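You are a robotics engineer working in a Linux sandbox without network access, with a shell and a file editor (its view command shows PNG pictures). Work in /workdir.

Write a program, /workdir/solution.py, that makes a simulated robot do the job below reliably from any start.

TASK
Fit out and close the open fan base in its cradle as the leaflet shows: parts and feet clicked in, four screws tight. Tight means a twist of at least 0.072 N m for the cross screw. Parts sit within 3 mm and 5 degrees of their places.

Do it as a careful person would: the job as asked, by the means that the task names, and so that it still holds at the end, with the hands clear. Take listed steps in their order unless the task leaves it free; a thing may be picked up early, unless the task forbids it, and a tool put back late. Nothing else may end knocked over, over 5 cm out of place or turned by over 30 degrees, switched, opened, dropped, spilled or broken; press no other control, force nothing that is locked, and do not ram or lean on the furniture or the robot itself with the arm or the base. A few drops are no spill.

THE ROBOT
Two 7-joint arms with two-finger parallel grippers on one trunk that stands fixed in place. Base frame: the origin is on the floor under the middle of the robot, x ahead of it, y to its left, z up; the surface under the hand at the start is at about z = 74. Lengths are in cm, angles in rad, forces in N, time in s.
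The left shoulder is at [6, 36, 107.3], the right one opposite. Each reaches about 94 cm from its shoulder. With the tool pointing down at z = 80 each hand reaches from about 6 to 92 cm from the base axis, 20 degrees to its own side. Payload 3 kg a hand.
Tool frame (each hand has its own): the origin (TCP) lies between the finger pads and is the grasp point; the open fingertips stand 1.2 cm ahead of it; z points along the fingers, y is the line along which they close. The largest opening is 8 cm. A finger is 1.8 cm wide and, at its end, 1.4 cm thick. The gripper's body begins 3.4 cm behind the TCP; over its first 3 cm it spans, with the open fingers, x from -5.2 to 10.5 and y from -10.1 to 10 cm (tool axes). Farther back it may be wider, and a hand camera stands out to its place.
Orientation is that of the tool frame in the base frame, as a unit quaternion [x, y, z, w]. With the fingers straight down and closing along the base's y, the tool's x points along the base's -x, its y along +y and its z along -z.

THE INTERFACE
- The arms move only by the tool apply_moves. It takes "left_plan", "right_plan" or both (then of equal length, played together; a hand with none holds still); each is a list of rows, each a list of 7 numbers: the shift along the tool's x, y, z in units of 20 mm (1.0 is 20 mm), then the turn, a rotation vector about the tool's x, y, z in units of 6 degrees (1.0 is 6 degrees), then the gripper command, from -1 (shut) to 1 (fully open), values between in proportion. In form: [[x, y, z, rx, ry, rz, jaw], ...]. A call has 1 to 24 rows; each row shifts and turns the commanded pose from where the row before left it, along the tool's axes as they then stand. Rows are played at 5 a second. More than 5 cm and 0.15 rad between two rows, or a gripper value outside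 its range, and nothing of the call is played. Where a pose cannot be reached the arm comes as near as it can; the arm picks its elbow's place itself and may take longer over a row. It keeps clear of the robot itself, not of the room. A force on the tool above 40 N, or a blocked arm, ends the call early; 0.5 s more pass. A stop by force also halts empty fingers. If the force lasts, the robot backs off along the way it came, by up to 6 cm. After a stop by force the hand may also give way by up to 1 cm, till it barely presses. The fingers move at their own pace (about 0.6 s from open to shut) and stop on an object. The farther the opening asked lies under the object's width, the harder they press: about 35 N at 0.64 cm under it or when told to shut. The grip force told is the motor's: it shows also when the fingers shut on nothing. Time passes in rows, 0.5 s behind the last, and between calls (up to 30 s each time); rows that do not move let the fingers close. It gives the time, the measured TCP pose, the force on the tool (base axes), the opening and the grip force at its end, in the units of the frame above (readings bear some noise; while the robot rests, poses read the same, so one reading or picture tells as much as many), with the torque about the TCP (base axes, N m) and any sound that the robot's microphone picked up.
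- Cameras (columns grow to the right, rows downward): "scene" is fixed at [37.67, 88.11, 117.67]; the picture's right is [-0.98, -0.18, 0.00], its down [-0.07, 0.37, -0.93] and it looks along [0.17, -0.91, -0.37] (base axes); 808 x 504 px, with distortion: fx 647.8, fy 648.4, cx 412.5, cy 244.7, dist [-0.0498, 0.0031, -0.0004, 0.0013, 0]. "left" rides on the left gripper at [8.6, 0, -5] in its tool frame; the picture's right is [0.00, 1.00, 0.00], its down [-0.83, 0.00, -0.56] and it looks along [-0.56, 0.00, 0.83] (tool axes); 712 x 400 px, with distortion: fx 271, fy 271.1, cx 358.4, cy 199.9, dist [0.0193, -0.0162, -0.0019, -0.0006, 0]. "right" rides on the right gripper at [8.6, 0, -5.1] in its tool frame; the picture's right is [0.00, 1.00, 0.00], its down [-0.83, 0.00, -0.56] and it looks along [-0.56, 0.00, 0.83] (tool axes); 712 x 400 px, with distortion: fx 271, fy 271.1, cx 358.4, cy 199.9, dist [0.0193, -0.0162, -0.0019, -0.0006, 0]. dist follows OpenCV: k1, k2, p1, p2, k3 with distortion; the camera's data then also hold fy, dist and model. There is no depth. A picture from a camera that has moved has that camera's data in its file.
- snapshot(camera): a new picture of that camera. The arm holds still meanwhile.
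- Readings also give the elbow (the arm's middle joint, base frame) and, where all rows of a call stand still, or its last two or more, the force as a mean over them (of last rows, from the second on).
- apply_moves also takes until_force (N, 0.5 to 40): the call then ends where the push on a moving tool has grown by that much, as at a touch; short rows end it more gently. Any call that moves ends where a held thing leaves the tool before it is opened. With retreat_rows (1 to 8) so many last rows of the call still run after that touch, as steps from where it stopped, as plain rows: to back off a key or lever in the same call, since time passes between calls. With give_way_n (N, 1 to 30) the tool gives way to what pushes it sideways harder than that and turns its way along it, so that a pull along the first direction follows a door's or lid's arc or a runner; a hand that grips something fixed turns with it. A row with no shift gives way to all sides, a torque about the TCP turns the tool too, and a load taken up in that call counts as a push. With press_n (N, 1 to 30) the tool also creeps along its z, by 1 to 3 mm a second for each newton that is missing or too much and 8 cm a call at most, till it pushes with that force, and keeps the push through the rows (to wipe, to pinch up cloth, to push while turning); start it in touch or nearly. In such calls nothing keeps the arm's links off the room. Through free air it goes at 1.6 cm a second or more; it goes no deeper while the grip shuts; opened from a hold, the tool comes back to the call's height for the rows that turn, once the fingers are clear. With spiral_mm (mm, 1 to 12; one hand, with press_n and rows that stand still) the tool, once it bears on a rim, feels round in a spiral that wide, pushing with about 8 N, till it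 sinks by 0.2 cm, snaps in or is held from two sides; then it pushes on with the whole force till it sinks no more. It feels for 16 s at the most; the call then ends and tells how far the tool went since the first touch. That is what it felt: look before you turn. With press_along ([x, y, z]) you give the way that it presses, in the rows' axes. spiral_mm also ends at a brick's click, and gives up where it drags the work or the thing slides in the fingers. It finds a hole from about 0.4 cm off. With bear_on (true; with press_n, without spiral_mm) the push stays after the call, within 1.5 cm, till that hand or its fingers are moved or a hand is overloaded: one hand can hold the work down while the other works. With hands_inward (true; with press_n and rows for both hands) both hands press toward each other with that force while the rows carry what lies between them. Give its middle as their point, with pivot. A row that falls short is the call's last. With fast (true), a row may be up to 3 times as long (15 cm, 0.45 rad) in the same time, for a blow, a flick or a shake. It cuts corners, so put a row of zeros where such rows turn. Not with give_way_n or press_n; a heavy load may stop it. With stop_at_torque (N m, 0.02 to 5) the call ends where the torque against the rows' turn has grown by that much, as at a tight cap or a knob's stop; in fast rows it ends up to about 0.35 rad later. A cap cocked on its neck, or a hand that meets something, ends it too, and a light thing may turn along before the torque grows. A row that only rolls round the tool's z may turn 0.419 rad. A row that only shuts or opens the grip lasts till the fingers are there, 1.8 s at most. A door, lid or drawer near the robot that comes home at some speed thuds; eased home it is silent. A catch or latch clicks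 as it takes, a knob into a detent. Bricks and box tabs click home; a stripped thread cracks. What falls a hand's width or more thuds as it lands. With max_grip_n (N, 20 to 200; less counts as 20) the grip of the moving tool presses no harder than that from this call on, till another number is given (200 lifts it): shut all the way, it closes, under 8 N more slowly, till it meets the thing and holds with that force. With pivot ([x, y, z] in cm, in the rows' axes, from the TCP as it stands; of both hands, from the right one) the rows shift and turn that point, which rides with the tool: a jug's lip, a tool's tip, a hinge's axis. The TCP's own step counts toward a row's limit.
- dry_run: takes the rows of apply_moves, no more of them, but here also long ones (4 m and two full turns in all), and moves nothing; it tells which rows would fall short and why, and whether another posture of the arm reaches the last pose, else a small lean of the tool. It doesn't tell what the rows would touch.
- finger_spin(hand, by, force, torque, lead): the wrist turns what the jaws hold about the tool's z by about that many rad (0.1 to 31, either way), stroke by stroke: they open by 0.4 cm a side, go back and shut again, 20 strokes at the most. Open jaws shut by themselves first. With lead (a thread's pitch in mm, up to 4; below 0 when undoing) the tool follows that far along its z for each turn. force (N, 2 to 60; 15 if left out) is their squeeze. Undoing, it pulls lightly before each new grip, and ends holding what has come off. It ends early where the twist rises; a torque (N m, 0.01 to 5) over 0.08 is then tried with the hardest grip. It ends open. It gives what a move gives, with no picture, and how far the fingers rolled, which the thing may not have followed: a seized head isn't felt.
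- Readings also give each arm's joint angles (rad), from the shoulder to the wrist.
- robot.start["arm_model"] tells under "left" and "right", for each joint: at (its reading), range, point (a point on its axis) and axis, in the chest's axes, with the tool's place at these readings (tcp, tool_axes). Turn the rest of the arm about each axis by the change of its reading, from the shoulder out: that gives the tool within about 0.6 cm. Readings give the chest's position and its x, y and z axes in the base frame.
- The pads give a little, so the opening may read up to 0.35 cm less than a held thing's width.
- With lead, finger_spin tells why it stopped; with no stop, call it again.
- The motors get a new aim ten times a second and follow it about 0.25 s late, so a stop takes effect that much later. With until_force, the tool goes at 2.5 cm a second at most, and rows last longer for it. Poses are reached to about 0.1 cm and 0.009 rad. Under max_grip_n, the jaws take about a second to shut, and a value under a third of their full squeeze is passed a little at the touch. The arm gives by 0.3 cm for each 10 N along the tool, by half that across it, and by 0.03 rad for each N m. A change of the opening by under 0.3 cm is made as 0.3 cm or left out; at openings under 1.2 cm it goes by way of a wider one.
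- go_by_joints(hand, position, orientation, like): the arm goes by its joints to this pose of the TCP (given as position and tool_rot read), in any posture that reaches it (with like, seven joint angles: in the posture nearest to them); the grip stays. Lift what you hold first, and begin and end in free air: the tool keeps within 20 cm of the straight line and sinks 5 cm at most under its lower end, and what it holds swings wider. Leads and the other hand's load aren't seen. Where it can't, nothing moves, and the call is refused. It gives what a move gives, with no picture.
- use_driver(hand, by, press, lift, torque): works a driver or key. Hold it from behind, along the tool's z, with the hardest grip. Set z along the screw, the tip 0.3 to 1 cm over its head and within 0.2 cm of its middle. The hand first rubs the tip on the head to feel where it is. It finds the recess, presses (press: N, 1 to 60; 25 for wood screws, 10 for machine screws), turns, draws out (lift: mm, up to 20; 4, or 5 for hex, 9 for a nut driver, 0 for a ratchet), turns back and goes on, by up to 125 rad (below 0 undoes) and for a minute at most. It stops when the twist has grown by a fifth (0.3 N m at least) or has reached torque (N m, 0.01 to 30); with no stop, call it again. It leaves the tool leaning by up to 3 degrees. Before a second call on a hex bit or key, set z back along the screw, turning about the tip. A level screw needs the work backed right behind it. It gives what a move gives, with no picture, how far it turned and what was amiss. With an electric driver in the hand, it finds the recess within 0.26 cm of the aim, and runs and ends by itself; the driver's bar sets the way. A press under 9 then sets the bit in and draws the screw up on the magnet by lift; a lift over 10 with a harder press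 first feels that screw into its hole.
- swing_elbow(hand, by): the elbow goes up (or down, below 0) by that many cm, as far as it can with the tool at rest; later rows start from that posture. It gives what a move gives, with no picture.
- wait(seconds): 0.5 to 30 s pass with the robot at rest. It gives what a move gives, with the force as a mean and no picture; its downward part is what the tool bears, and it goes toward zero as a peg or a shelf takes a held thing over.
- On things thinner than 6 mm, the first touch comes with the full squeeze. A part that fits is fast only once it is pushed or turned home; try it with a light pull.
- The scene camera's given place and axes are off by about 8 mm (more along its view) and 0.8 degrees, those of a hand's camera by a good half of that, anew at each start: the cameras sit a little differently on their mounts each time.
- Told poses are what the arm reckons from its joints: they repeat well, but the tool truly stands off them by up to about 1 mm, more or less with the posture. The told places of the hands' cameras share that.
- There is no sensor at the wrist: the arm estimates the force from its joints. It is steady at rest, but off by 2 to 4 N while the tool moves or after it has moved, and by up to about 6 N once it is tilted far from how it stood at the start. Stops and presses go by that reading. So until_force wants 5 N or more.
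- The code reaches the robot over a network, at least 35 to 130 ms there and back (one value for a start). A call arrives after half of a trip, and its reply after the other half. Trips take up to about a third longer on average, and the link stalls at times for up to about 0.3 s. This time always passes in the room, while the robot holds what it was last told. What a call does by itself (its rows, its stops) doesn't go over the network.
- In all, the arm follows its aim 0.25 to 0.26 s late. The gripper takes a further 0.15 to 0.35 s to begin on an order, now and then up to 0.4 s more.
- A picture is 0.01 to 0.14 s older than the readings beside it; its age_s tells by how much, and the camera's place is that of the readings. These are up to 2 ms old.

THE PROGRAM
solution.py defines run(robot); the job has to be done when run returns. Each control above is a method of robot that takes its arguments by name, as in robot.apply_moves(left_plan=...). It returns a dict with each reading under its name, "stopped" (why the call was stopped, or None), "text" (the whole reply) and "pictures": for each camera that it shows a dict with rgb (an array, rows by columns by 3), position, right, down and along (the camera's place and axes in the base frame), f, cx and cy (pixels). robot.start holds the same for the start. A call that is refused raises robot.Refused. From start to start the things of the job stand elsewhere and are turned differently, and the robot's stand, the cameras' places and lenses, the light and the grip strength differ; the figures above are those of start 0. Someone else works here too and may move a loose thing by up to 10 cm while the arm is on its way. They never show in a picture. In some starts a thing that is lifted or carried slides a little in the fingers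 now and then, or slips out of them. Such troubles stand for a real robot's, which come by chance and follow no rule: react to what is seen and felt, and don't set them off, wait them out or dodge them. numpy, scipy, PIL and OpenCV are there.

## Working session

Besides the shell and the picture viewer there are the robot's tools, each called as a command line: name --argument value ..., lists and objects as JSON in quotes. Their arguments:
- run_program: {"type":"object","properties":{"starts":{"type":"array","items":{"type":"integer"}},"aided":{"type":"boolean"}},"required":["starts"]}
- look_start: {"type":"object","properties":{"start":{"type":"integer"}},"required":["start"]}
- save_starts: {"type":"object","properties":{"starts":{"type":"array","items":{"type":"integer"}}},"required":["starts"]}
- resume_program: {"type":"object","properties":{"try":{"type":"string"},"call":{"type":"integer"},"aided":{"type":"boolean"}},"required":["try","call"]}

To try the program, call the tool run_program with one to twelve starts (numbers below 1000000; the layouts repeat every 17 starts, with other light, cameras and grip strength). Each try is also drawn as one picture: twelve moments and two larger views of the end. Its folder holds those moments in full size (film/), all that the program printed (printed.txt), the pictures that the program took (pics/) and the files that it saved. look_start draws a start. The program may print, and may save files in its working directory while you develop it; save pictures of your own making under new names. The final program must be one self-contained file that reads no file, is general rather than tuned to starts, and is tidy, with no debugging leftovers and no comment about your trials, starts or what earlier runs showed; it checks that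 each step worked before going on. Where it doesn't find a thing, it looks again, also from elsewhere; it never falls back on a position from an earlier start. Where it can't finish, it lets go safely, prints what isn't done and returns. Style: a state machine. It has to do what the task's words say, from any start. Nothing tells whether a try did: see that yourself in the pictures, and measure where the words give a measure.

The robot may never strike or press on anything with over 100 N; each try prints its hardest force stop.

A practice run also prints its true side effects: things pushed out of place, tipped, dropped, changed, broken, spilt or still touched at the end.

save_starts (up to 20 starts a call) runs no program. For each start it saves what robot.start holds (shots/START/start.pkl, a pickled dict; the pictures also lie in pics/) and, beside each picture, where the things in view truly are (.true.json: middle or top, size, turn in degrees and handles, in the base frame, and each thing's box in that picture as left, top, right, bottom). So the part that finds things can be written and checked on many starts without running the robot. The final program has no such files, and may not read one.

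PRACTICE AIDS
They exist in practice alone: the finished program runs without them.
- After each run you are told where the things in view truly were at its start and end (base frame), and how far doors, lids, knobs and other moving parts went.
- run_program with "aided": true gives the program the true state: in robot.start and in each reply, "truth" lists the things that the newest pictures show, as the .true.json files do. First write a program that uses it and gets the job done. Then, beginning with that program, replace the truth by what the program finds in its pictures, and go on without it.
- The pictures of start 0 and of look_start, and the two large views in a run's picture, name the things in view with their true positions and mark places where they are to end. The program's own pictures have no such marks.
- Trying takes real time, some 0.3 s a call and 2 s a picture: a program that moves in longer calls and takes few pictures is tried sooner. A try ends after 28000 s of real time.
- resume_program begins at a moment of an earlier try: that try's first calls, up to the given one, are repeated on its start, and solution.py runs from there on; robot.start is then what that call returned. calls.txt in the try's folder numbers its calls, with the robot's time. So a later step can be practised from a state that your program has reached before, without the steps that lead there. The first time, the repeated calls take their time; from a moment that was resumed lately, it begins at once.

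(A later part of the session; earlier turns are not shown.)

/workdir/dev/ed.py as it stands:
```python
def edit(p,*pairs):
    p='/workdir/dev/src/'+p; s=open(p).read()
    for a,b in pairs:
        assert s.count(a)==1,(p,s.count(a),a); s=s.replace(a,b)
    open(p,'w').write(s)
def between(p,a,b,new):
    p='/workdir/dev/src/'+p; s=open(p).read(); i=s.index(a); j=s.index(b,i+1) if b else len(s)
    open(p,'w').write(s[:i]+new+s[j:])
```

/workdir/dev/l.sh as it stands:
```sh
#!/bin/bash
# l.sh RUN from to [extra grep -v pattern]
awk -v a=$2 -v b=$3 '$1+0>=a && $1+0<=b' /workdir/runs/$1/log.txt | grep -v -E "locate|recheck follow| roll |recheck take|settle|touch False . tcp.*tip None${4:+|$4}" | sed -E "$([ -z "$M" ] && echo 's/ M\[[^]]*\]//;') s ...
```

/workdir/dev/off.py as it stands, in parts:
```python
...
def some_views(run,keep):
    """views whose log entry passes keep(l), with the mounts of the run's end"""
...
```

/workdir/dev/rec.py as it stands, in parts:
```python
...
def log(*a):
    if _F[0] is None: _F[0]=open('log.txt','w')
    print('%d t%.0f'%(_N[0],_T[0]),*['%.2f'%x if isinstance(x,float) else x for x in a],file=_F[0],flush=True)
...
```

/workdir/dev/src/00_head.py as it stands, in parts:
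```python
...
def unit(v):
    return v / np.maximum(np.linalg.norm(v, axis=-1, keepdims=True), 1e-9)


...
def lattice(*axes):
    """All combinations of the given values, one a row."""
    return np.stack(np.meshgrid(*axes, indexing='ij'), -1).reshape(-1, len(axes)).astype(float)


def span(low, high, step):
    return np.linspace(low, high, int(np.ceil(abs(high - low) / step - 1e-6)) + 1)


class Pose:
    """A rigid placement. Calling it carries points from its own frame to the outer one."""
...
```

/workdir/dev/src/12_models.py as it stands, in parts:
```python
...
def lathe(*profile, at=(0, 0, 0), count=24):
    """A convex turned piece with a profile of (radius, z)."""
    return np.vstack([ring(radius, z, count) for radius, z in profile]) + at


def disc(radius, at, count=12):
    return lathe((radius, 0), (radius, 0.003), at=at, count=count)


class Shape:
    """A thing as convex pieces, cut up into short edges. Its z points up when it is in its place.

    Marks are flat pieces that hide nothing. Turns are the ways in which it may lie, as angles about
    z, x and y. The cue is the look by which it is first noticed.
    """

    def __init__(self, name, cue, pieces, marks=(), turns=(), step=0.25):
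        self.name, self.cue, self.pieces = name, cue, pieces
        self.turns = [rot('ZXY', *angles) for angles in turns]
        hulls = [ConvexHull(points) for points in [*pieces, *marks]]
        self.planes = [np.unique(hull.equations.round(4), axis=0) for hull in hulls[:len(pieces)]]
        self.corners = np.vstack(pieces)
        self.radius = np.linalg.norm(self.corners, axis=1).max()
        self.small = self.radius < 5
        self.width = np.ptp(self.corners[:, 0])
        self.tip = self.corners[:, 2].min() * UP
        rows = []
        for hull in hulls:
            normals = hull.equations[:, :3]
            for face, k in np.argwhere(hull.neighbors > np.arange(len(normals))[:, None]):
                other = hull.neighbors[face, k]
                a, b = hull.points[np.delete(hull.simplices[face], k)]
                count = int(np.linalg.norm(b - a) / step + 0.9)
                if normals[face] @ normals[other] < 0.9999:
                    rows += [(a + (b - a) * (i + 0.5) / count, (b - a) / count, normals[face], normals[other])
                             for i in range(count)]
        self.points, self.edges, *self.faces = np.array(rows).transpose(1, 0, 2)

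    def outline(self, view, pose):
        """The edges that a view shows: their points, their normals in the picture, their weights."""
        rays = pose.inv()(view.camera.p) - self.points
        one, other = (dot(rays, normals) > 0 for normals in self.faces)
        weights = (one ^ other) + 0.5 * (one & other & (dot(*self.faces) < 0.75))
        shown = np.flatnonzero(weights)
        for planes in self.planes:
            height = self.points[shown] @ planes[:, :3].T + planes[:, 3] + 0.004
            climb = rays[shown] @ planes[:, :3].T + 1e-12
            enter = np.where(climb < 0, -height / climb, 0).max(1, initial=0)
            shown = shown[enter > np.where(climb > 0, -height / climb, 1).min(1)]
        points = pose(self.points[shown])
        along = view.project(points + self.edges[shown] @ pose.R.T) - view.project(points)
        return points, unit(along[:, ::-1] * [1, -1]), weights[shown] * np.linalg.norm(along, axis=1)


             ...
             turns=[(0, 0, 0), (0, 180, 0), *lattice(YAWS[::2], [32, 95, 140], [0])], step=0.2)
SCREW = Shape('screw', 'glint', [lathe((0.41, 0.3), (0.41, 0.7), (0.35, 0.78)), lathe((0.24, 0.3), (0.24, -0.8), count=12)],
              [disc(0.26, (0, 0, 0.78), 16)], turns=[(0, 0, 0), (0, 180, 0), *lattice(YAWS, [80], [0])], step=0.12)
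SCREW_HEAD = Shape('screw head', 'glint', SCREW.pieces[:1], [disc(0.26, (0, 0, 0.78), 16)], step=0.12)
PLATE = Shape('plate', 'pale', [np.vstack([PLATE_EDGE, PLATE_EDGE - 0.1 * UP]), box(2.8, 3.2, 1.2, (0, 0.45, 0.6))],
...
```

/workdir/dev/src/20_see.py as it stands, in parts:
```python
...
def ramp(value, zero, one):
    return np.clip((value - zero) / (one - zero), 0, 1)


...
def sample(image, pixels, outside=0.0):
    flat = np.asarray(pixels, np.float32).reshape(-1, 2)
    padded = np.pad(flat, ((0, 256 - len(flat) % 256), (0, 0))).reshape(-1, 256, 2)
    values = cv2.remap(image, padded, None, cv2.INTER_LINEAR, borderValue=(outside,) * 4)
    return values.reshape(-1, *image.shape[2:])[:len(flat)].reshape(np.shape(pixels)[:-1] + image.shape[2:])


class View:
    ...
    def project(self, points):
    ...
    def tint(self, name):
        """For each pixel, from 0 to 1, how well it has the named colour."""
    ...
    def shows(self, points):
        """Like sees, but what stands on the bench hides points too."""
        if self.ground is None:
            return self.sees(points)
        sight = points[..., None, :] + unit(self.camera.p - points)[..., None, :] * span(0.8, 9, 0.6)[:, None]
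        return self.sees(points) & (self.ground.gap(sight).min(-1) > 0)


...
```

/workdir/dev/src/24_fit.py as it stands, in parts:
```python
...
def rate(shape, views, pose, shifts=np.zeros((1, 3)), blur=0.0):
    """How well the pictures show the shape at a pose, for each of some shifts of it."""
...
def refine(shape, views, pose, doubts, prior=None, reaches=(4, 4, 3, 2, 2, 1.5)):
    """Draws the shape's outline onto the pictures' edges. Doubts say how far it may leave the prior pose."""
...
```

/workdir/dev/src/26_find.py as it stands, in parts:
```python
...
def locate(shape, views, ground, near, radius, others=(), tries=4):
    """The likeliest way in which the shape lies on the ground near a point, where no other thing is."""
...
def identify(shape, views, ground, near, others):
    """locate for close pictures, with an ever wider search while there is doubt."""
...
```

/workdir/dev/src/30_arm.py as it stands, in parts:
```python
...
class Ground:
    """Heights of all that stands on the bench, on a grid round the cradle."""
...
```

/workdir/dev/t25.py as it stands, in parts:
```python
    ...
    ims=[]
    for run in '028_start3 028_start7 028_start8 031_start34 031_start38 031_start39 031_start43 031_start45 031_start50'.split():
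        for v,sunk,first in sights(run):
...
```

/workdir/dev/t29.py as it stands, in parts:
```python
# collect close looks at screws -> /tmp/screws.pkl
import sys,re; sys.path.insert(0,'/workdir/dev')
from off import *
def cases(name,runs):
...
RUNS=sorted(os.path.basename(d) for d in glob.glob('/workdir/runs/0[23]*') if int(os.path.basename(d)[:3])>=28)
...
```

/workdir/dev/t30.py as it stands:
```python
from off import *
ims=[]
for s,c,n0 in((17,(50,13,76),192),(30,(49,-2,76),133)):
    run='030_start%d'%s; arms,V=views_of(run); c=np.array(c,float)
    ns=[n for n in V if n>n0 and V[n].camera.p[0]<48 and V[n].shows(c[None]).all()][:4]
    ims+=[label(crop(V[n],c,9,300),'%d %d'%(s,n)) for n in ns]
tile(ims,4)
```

View /tmp/a.png

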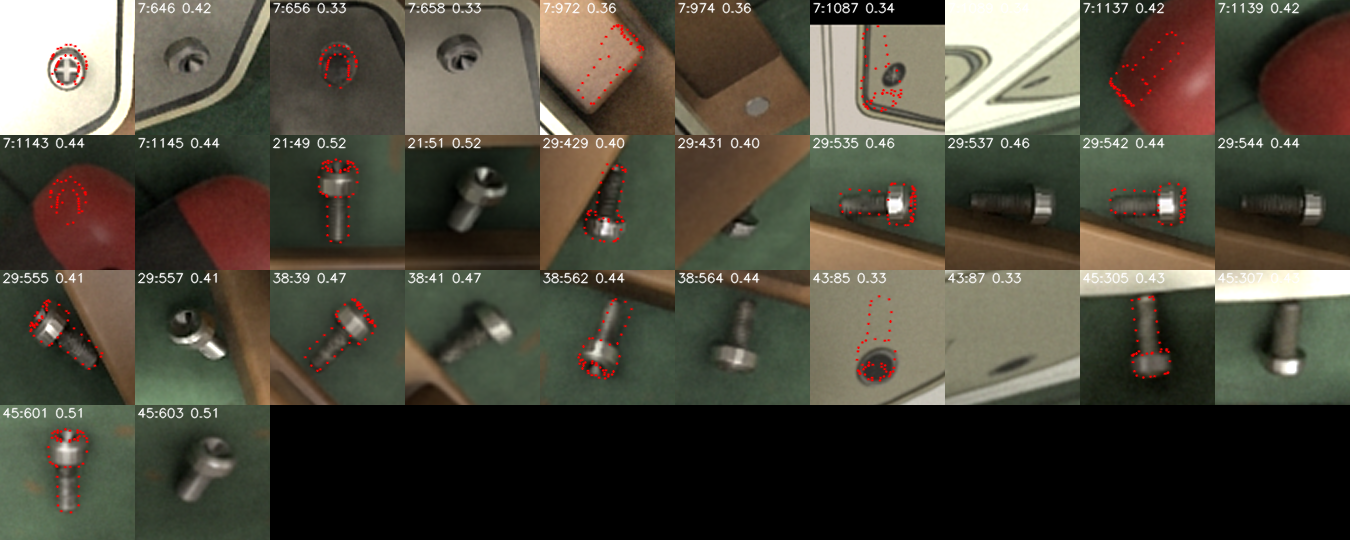

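```bash
cd /workdir/dev; cat > /tmp/e.py <<'E'
import sys; sys.path.insert(0,'/workdir/dev')
from ed import *
edit('12_models.py',("        for hull in hulls:\n            normals","        for number, hull in enumerate(hulls):\n            normals"),
("""                             for i in range(count)]
""","""                             for i in range(count)]
            if number < len(pieces):
                self.first_mark = len(rows)
"""),
("        shown = np.flatnonzero(weights)\n","        weights[self.first_mark:] *= ramp(unit(rays[self.first_mark:])[:, 2], 0.2, 0.6)\n        shown = np.flatnonzero(weights)\n"),
("Marks are flat pieces that hide nothing.","Marks are flat pieces on its top that hide nothing."),
(" Turns are the ways in which it may lie, as angles about\n    z, x and y."," Turns are the ways in which it may lie, as\n    angles about z, x and y."))
E
python3 /tmp/e.py; cat > /tmp/q.py <<'E'
from t29 import *
D=[]
for run,C in cases('screw',RUNS):
    C=[c for i,c in enumerate(C) if c[3].tilt>20 or not c[2] or i%3==0]
    if not C: continue
    V=some_views(run,lambda l:any(l['n'] in c[0] for c in C))
    for ns,s,ok,P in C:
        vs=[V[n] for n in ns]; g=Ground(Pose(*vs[0].log['cradle']),P.p[2]>79)
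        for v in vs: v.ground=g
        true=ok and not(P.tilt>20 and run in('028_start7','031_start43'))
        if not ok: P=identify(SCREW,vs,g,P.p,[]).pose
        D.append((('up' if P.tilt<20 else 'lie') if true else 'false',vs,P,run,ns[0]))
def mk(r=.24,R=.41,z0=.3,z1=.7,rt=.35,zt=.78,end=-.8,m=.26):
    return Shape('screw','glint',[lathe((R,z0),(R,z1),(rt,zt)),lathe((r,z0),(r,end),count=12)],[disc(m,(0,0,zt),16)],step=.12)
def ev(S,show=False):
    o={}
    for k,vs,P,run,n in D:
        p=refine(S,vs,P,(.3,.3,.05,2,2,10),reaches=(2,2,1.5)); o.setdefault(k,[]).append(rate(S,vs,p)[0])
        if show:
            q=p(lattice([0],[0],span(-.6,.6,.15))); o.setdefault(k+'grey',[]).append(np.mean([sample(v.tint('grey'),v.project(q))[v.shows(q)].mean() for v in vs if v.shows(q).any()]))
    return {k:np.percentile(v,[0,10,50,90,100]) for k,v in sorted(o.items())}
print(len(D)); [print(k,v) for k,v in ev(mk(),True).items()]
for kw in (dict(r=.21),dict(r=.27),dict(R=.43),dict(z0=.4),dict(z1=.62),dict(rt=.41,z1=.77),dict(end=-.74),dict(end=-.86),dict(m=.29)):
    print(kw,*['%s %s'%(k,v[1:4]) for k,v in ev(mk(**kw)).items()],flush=True)
E
cp /tmp/q.py t30.py; time python3 t30.py
```

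```text
Traceback (most recent call last):
  File "/workdir/dev/t30.py", line 6, in <module>
    V=some_views(run,lambda l:any(l['n'] in c[0] for c in C))
  File "/workdir/dev/off.py", line 59, in some_views
    d=f'/workdir/runs/{run}'; A,_=start_views(int(run.split('start')[-1])%17); L=pickle.load(open(d+'/views.pkl','rb'))
                                                                                 ~~~~~~~~~~~^^^^^^^^^^^^^^^^^^^^^^^^^^^
EOFError: Ran out of input

real	0m1.758s
user	0m1.689s
sys	0m0.235s
```

```bash
cd /workdir/dev; find ../runs -name views.pkl -size 0 -print -delete; time python3 t30.py
```

```text
../runs/028_start4/views.pklShell command timed out.
Tool interaction exceeded 880.0 seconds.
```

```bash

```

```text
(no output)
```

```bash
free -m; ps aux --sort=-rss | head -5 | cut -c1-160; pkill -f t30.py
```

```text
               total        used        free      shared  buff/cache   available
Mem:            3984         249        3830          13          57        3735
Swap:              0           0           0
USER       PID %CPU %MEM    VSZ   RSS TTY      STAT START   TIME COMMAND
root         1  0.5  0.3  64964 12988 ?        S<Ll 08:38   2:02 /process_api --firecracker-init --addr 0.0.0.0:2024 --max-ws-buffer-size 32768 --block-local-co
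agent    13265  0.0  0.1   5392  4268 ?        Ss   15:15   0:00 bash /dev/fd/3
agent    13279  0.0  0.1   7112  4212 ?        R    15:17   0:00 ps aux --sort=-rss
```

```bash
cd /workdir/dev; cat > t30.py <<'E'
from t29 import *
def mk(r=.24,R=.41,z0=.3,z1=.7,rt=.35,zt=.78,end=-.8,m=.26):
    return Shape('screw','glint',[lathe((R,z0),(R,z1),(rt,zt)),lathe((r,z0),(r,end),count=12)],[disc(m,(0,0,zt),16)],step=.12)
KW=[{},dict(r=.21),dict(r=.27),dict(R=.43),dict(z0=.4),dict(z1=.62),dict(rt=.41,z1=.77),dict(end=-.74),dict(end=-.86),dict(m=.29)]
S=[mk(**k) for k in KW]; O=[{} for k in KW]; G={}
for run,C in cases('screw',RUNS):
    C=[c for i,c in enumerate(C) if c[3].tilt>20 or not c[2] or i%3==0][:14]
    if not C: continue
    V=some_views(run,lambda l:any(l['n'] in c[0] for c in C))
    for ns,s,ok,P in C:
        vs=[V[n] for n in ns]; g=Ground(Pose(*vs[0].log['cradle']),P.p[2]>79)
        for v in vs: v.ground=g
        true=ok and not(P.tilt>20 and run in('028_start7','031_start43'))
        if not ok: P=locate(SCREW,vs,g,P.p,.8).pose
        k=('up' if P.tilt<20 else 'lie') if true else 'false'
        for sh,o in zip(S,O): o.setdefault(k,[]).append(rate(sh,vs,refine(sh,vs,P,(.3,.3,.05,2,2,10),reaches=(2,2,1.5)))[0])
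        q=P(lattice([0],[0],span(-.6,.6,.15))); G.setdefault(k,[]).append(np.mean([sample(v.tint('grey'),v.project(q))[v.shows(q)].mean() for v in vs if v.shows(q).any()] or [0]))
        for v in vs: v.cache={}; v.ground=None
for k,v in G.items(): print('grey',k,len(v),np.percentile(v,[0,10,50,90,100]))
for kw,o in zip(KW,O): print(kw,*['%s %s'%(k,np.percentile(v,[10,50,90])) for k,v in sorted(o.items())])
E
(ulimit -v 3000000; time OMP_NUM_THREADS=1 timeout 400 python3 t30.py)
```

```text
grey up 65 [0.69 0.81 0.89 1.   1.  ]
grey false 30 [0.   0.   0.33 1.   1.  ]
grey lie 9 [0.77 0.88 0.98 1.   1.  ]
{} false [0.17 0.26 0.32] lie [0.41 0.44 0.53] up [0.57 0.65 0.7 ]
{'r': 0.21} false [0.18 0.24 0.32] lie [0.45 0.48 0.55] up [0.56 0.64 0.7 ]
{'r': 0.27} false [0.17 0.26 0.31] lie [0.36 0.43 0.51] up [0.56 0.64 0.7 ]
{'R': 0.43} false [0.17 0.23 0.3 ] lie [0.42 0.44 0.49] up [0.58 0.66 0.72]
{'z0': 0.4} false [0.17 0.26 0.31] lie [0.39 0.42 0.48] up [0.56 0.63 0.69]
{'z1': 0.62} false [0.17 0.25 0.31] lie [0.42 0.44 0.54] up [0.57 0.64 0.7 ]
{'rt': 0.41, 'z1': 0.77} false [0.17 0.23 0.29] lie [0.4  0.42 0.49] up [0.53 0.63 0.71]
{'end': -0.74} false [0.17 0.24 0.32] lie [0.41 0.44 0.52] up [0.57 0.65 0.71]
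{'end': -0.86} false [0.18 0.26 0.32] lie [0.42 0.44 0.53] up [0.56 0.64 0.69]
{'m': 0.29} false [0.17 0.26 0.34] lie [0.41 0.46 0.54] up [0.61 0.67 0.74]
real	0m40.306s
user	0m39.651s
sys	0m0.400s
```

```bash
cd /workdir/dev; cat > /tmp/e.py <<'E'
import sys; sys.path.insert(0,'/workdir/dev')
from ed import *
edit('12_models.py',("[lathe((0.41, 0.3), (0.41, 0.7), (0.35, 0.78)), lathe((0.24, 0.3), (0.24, -0.8), count=12)],\n              [disc(0.26,","[lathe((0.42, 0.3), (0.42, 0.68), (0.35, 0.78)), lathe((0.22, 0.3), (0.22, -0.8), count=12)],\n              [disc(0.29,"),
("SCREW.pieces[:1], [disc(0.26,","SCREW.pieces[:1], [disc(0.29,"))
E
python3 /tmp/e.py; for r in 17 22 24 27 30 31; do echo "== $r"; n=$(grep "TROUBLE dropped" ../runs/030_start$r/log.txt | tail -1 | cut -d' ' -f1); ./l.sh 030_start$r $((n-4)) 9999 elbow | head -16; done
```

```text
== 17
189 took switch 2.92 [-0.09 0. 0.92] z[0. 0.]
189 DROP at row 5 of 11
192 TROUBLE dropped switch ['r tcp [54.4 12.44 85.39] tip [54.42 12.53 83.47] F[-0.2 -1.4 0.8] w0.00']
194 STATE search cpu 30
208 found switch 1 [(0.26, [56.4, 21.3, 78.5]), (0.24, [61.4, 21.2, 78.6])]
214 inspect switch False [56.37 21.27 78.55] r[69. 1.3 3.5] tilt 4
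220 inspect switch False [61.43 21.19 78.56] r[97.5 0.8 1.4] tilt 2
220 TROUBLE not found: switch ['l tcp [59.11 28.04 83.22] tip None F[0.2 -0.1 -0.1] w7.99']
221 STATE search cpu 37
261 found switch 1 [(0.24, [57.0, 1.9, 78.5]), (0.28, [37.3, 18.6, 75.1])]
267 inspect switch False [57.05 1.86 78.52] r[130.2 -1.2 -0.7] tilt 1
273 inspect switch False [37.34 18.57 75.07] r[34.9 3.3 0.8] tilt 3
273 TROUBLE not found: switch ['r tcp [41.5 12.66 79.85] tip None F[-1.5 0. -1.] w7.99']
274 STATE search cpu 47
316 found switch 1 []
316 TROUBLE not found: switch ['r tcp [58.86 4.8 85.3] tip None F[0.6 -0.3 -0.2] w7.99']
== 22
453 took plate 3.19 [0.01 0.45 1.42] z[3. -0.]
453 DROP at row 7 of 11
456 TROUBLE dropped plate ['r tcp [58.99 -8.52 84.99] tip [59.08 -8.97 83.47] F[0.4 0.3 0.] w0.00']
458 STATE search cpu 58
473 found plate 1 [(0.37, [86.5, -20.5, 76.3]), (0.36, [86.5, 6.8, 76.5])]
482 inspect plate False [86.48 -20.48 76.34] r[-2.7 2.2 -0.2] tilt 2
482 inspect plate False [86.55 6.77 76.49] r[-175.1 -0.6 -2.1] tilt 2
482 TROUBLE not found: plate ['r tcp [80.7 -31.09 88.1] tip None F[-1.1 0.4 -0.1] w7.98']
483 STATE search cpu 68
523 found plate 1 [(0.23, [87.1, -12.6, 77.2])]
533 inspect plate False [87.09 -12.59 77.2] r[-176. 0.7 0.4] tilt 1
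533 TROUBLE not found: plate ['r tcp [84.36 -24.48 89.15] tip None F[0. 1.6 0.1] w7.98']
534 STATE search cpu 83
573 found plate 1 [(0.82, [64.1, -8.6, 79.9])]
579 inspect plate True [64.03 -8.56 79.95] r[-0.2 0. 0.] tilt 0
579 STATE fit_plate cpu 90
== 24
280 took terminal block 1.92 [-0. 0. 1.14] z[0. 0.]
280 DROP at row 16 of 21
283 TROUBLE dropped terminal block ['l tcp [62.06 -4.99 85.54] tip [62.06 -4.99 83.52] F[-0.5 0.8 0.4] w0.00']
285 STATE search cpu 40
298 found terminal block 1 [(0.3, [74.1, -3.6, 75.1])]
304 inspect terminal block False [74.12 -3.62 75.06] r[7. -0. 1.1] tilt 1
304 TROUBLE not found: terminal block ['l tcp [69.35 -9.02 79.73] tip None F[-1.3 2.2 0.2] w7.97']
305 STATE search cpu 45
344 found terminal block 1 []
344 TROUBLE not found: terminal block ['r tcp [56.16 -1.54 85.31] tip None F[-0.1 -2.1 1.5] w8.00']
345 STATE search cpu 53
385 found terminal block 1 []
385 TROUBLE not found: terminal block ['l tcp [59.05 -1.33 85.22] tip None F[-0.2 1.2 -1.3] w7.97']
389 END ['capacitor', 'switch'] ['out', 'out', 'out', 'out']
== 27
165 took terminal block 1.92 [0.02 0. 1.] z[0. 0.]
165 DROP at row 18 of 22
168 TROUBLE dropped terminal block ['l tcp [59.73 -4.99 84.99] tip [59.72 -4.98 83.11] F[-0.9 0.4 -0.4] w0.00']
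170 STATE search cpu 25
182 found terminal block 1 [(0.22, [58.2, -11.1, 79.4])]
188 inspect terminal block False [58.16 -11.12 79.42] r[87.3 4.5 0.3] tilt 5
188 TROUBLE not found: terminal block ['l tcp [62.95 -16.87 83.57] tip None F[1. 1.8 -0.8] w8.00']
189 STATE search cpu 32
229 found terminal block 1 [(0.22, [52.5, -3.0, 79.3]), (0.21, [65.7, -3.0, 79.3])]
235 inspect terminal block False [52.5 -2.99 79.33] r[0.4 3.7 -0.3] tilt 4
241 inspect terminal block False [65.73 -2.98 79.29] r[1.4 -2.3 1.7] tilt 3
241 TROUBLE not found: terminal block ['r tcp [64.29 -10.05 84.01] tip None F[0.9 -0.2 0.6] w8.00']
242 STATE search cpu 45
281 found terminal block 1 []
281 TROUBLE not found: terminal block ['l tcp [58.69 -1.47 85.29] tip None F[2. 0.2 1.5] w8.00']
285 END ['capacitor', 'switch'] ['out', 'out', 'out', 'out']
== 30
130 took terminal block 1.91 [-0.02 0. 1.09] z[-3. 0.]
130 DROP at row 2 of 9
132 ! ['heard: thud'] None
133 TROUBLE dropped terminal block ['l tcp [52.65 -2.84 85.45] tip [52.73 -2.86 83.49] F[0.3 1.5 -1.5] w0.00']
135 STATE search cpu 23
147 found terminal block 1 [(0.22, [52.2, -3.0, 79.3]), (0.25, [64.6, 13.9, 76.1])]
153 inspect terminal block False [52.15 -3.01 79.31] r[1.8 -1.3 3.9] tilt 4
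159 inspect terminal block False [64.6 13.86 76.08] r[88.3 -0.3 0.1] tilt 0
159 TROUBLE not found: terminal block ['l tcp [71.06 10.49 80.78] tip None F[-1.5 0.4 -0.9] w8.00']
160 STATE search cpu 30
199 found terminal block 1 []
199 TROUBLE not found: terminal block ['r tcp [56.02 -1.53 85.24] tip None F[0.1 3. 1.6] w8.00']
200 STATE search cpu 38
240 found terminal block 1 [(0.2, [65.7, 0.1, 76.1])]
246 inspect terminal block False [65.73 0.09 76.14] r[170.1 0.7 -1.5] tilt 2
246 TROUBLE not found: terminal block ['l tcp [65.29 -7.86 82.38] tip None F[-0.3 0.4 0.] w8.00']
== 31
165 took switch 2.92 [0.03 0. 0.99] z[0. 0.]
165 DROP at row 10 of 17
168 TROUBLE dropped switch ['l tcp [66.09 0.04 85.56] tip [66.08 0.07 83.57] F[-1.7 0. -0.4] w0.00']
170 STATE search cpu 27
182 found switch 1 [(0.21, [63.6, 7.1, 80.9]), (0.2, [61.0, -8.3, 78.5])]
188 inspect switch False [63.65 7.15 80.88] r[24.5 2.4 1.9] tilt 3
194 inspect switch False [61.04 -8.29 78.49] r[112.8 -1. -2.2] tilt 2
194 TROUBLE not found: switch ['l tcp [68.2 -7.92 83.16] tip None F[-1.1 -0.8 0.2] w7.99']
195 STATE search cpu 34
235 found switch 1 []
235 TROUBLE not found: switch ['r tcp [56.14 -1.51 85.47] tip None F[-1.1 1. 0.5] w7.99']
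236 STATE search cpu 42
278 found switch 1 []
278 TROUBLE not found: switch ['r tcp [58.81 -5.43 85.28] tip None F[-1.6 1.5 2.3] w7.99']
282 END ['capacitor'] ['out', 'out', 'out', 'out']
```

View /workdir/runs/030_start17/film.png

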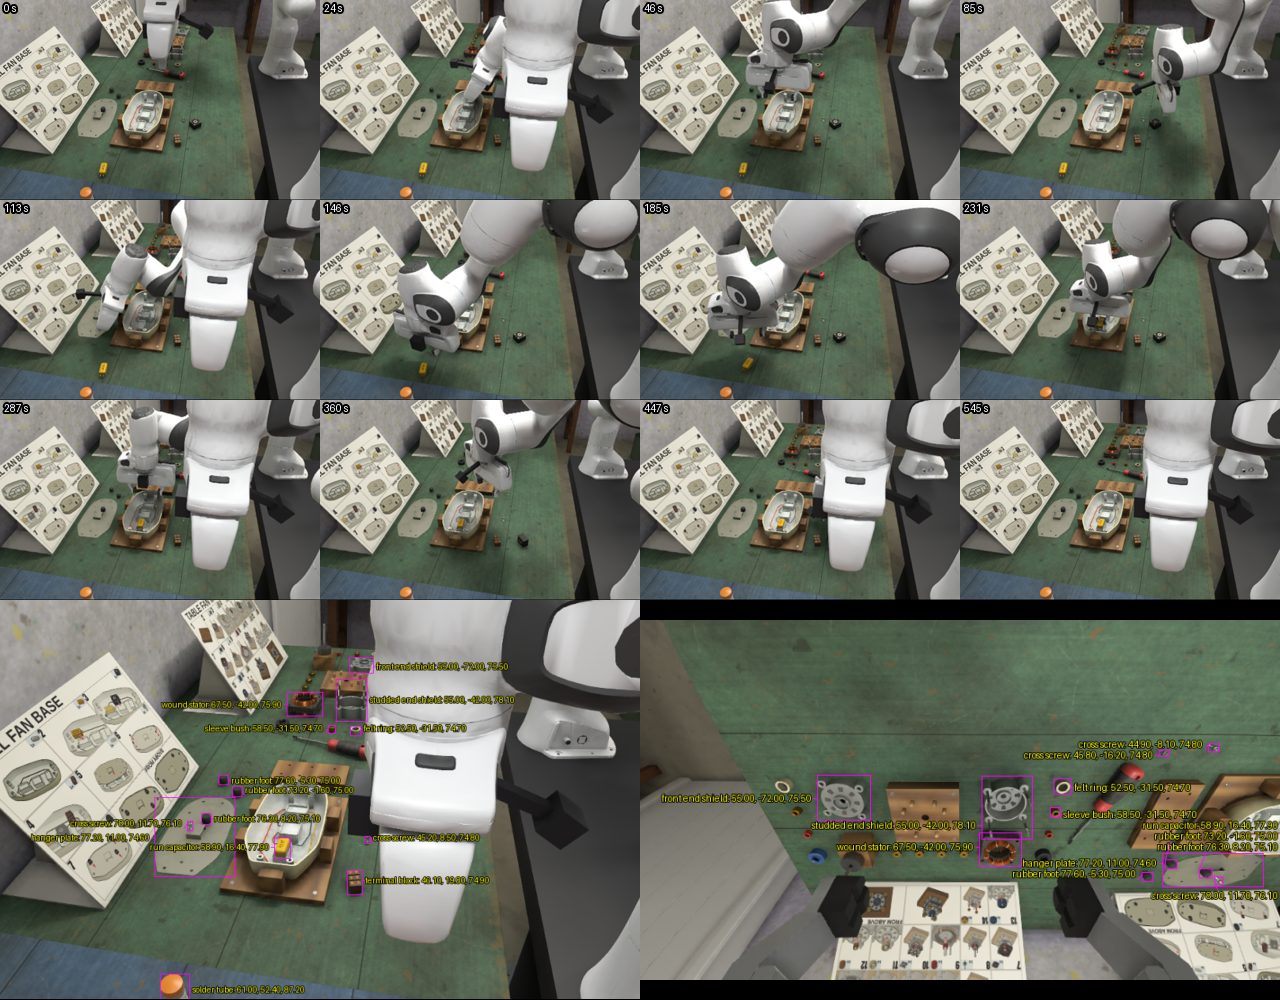

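```bash
cd /workdir; wc -l dev/src/*; ls; ls dev
```

```text
  103 dev/src/00_head.py
   53 dev/src/10_shapes.py
   92 dev/src/12_models.py
  180 dev/src/20_see.py
   67 dev/src/22_spots.py
   55 dev/src/24_fit.py
  156 dev/src/26_find.py
  330 dev/src/30_arm.py
   62 dev/src/40_plan.py
  154 dev/src/42_grasp.py
  276 dev/src/50_hands.py
  364 dev/src/60_job.py
 1892 total
dev
pics
runs
shots
solution.py
start0
ba1.pkl
ba1.py
cal.pkl
cr0.pkl
e.py
e1.py
e10.py
e11.py
e2.py
e3.py
e4.py
e5.py
e6.py
e7.py
e8.py
e9.py
ed.py
geo.py
ins.py
l.sh
lay.py
lint.py
mk.sh
mont.py
off.py
p.py
par.sh
rec.py
src
t1.py
t10.py
t11.py
t12.py
t13.py
t14.py
t15.py
t16.py
t2.py
t20.py
t21.py
t22.py
t23.py
t24.py
t25.py
t26.py
t27.py
t28.py
t29.py
t3.py
t30.py
t31.py
t32.py
t33.py
t4.py
t5.py
t6.py
t7.py
t8.py
t9.py
tw.py
two.sh
v.py
xlib.py
```

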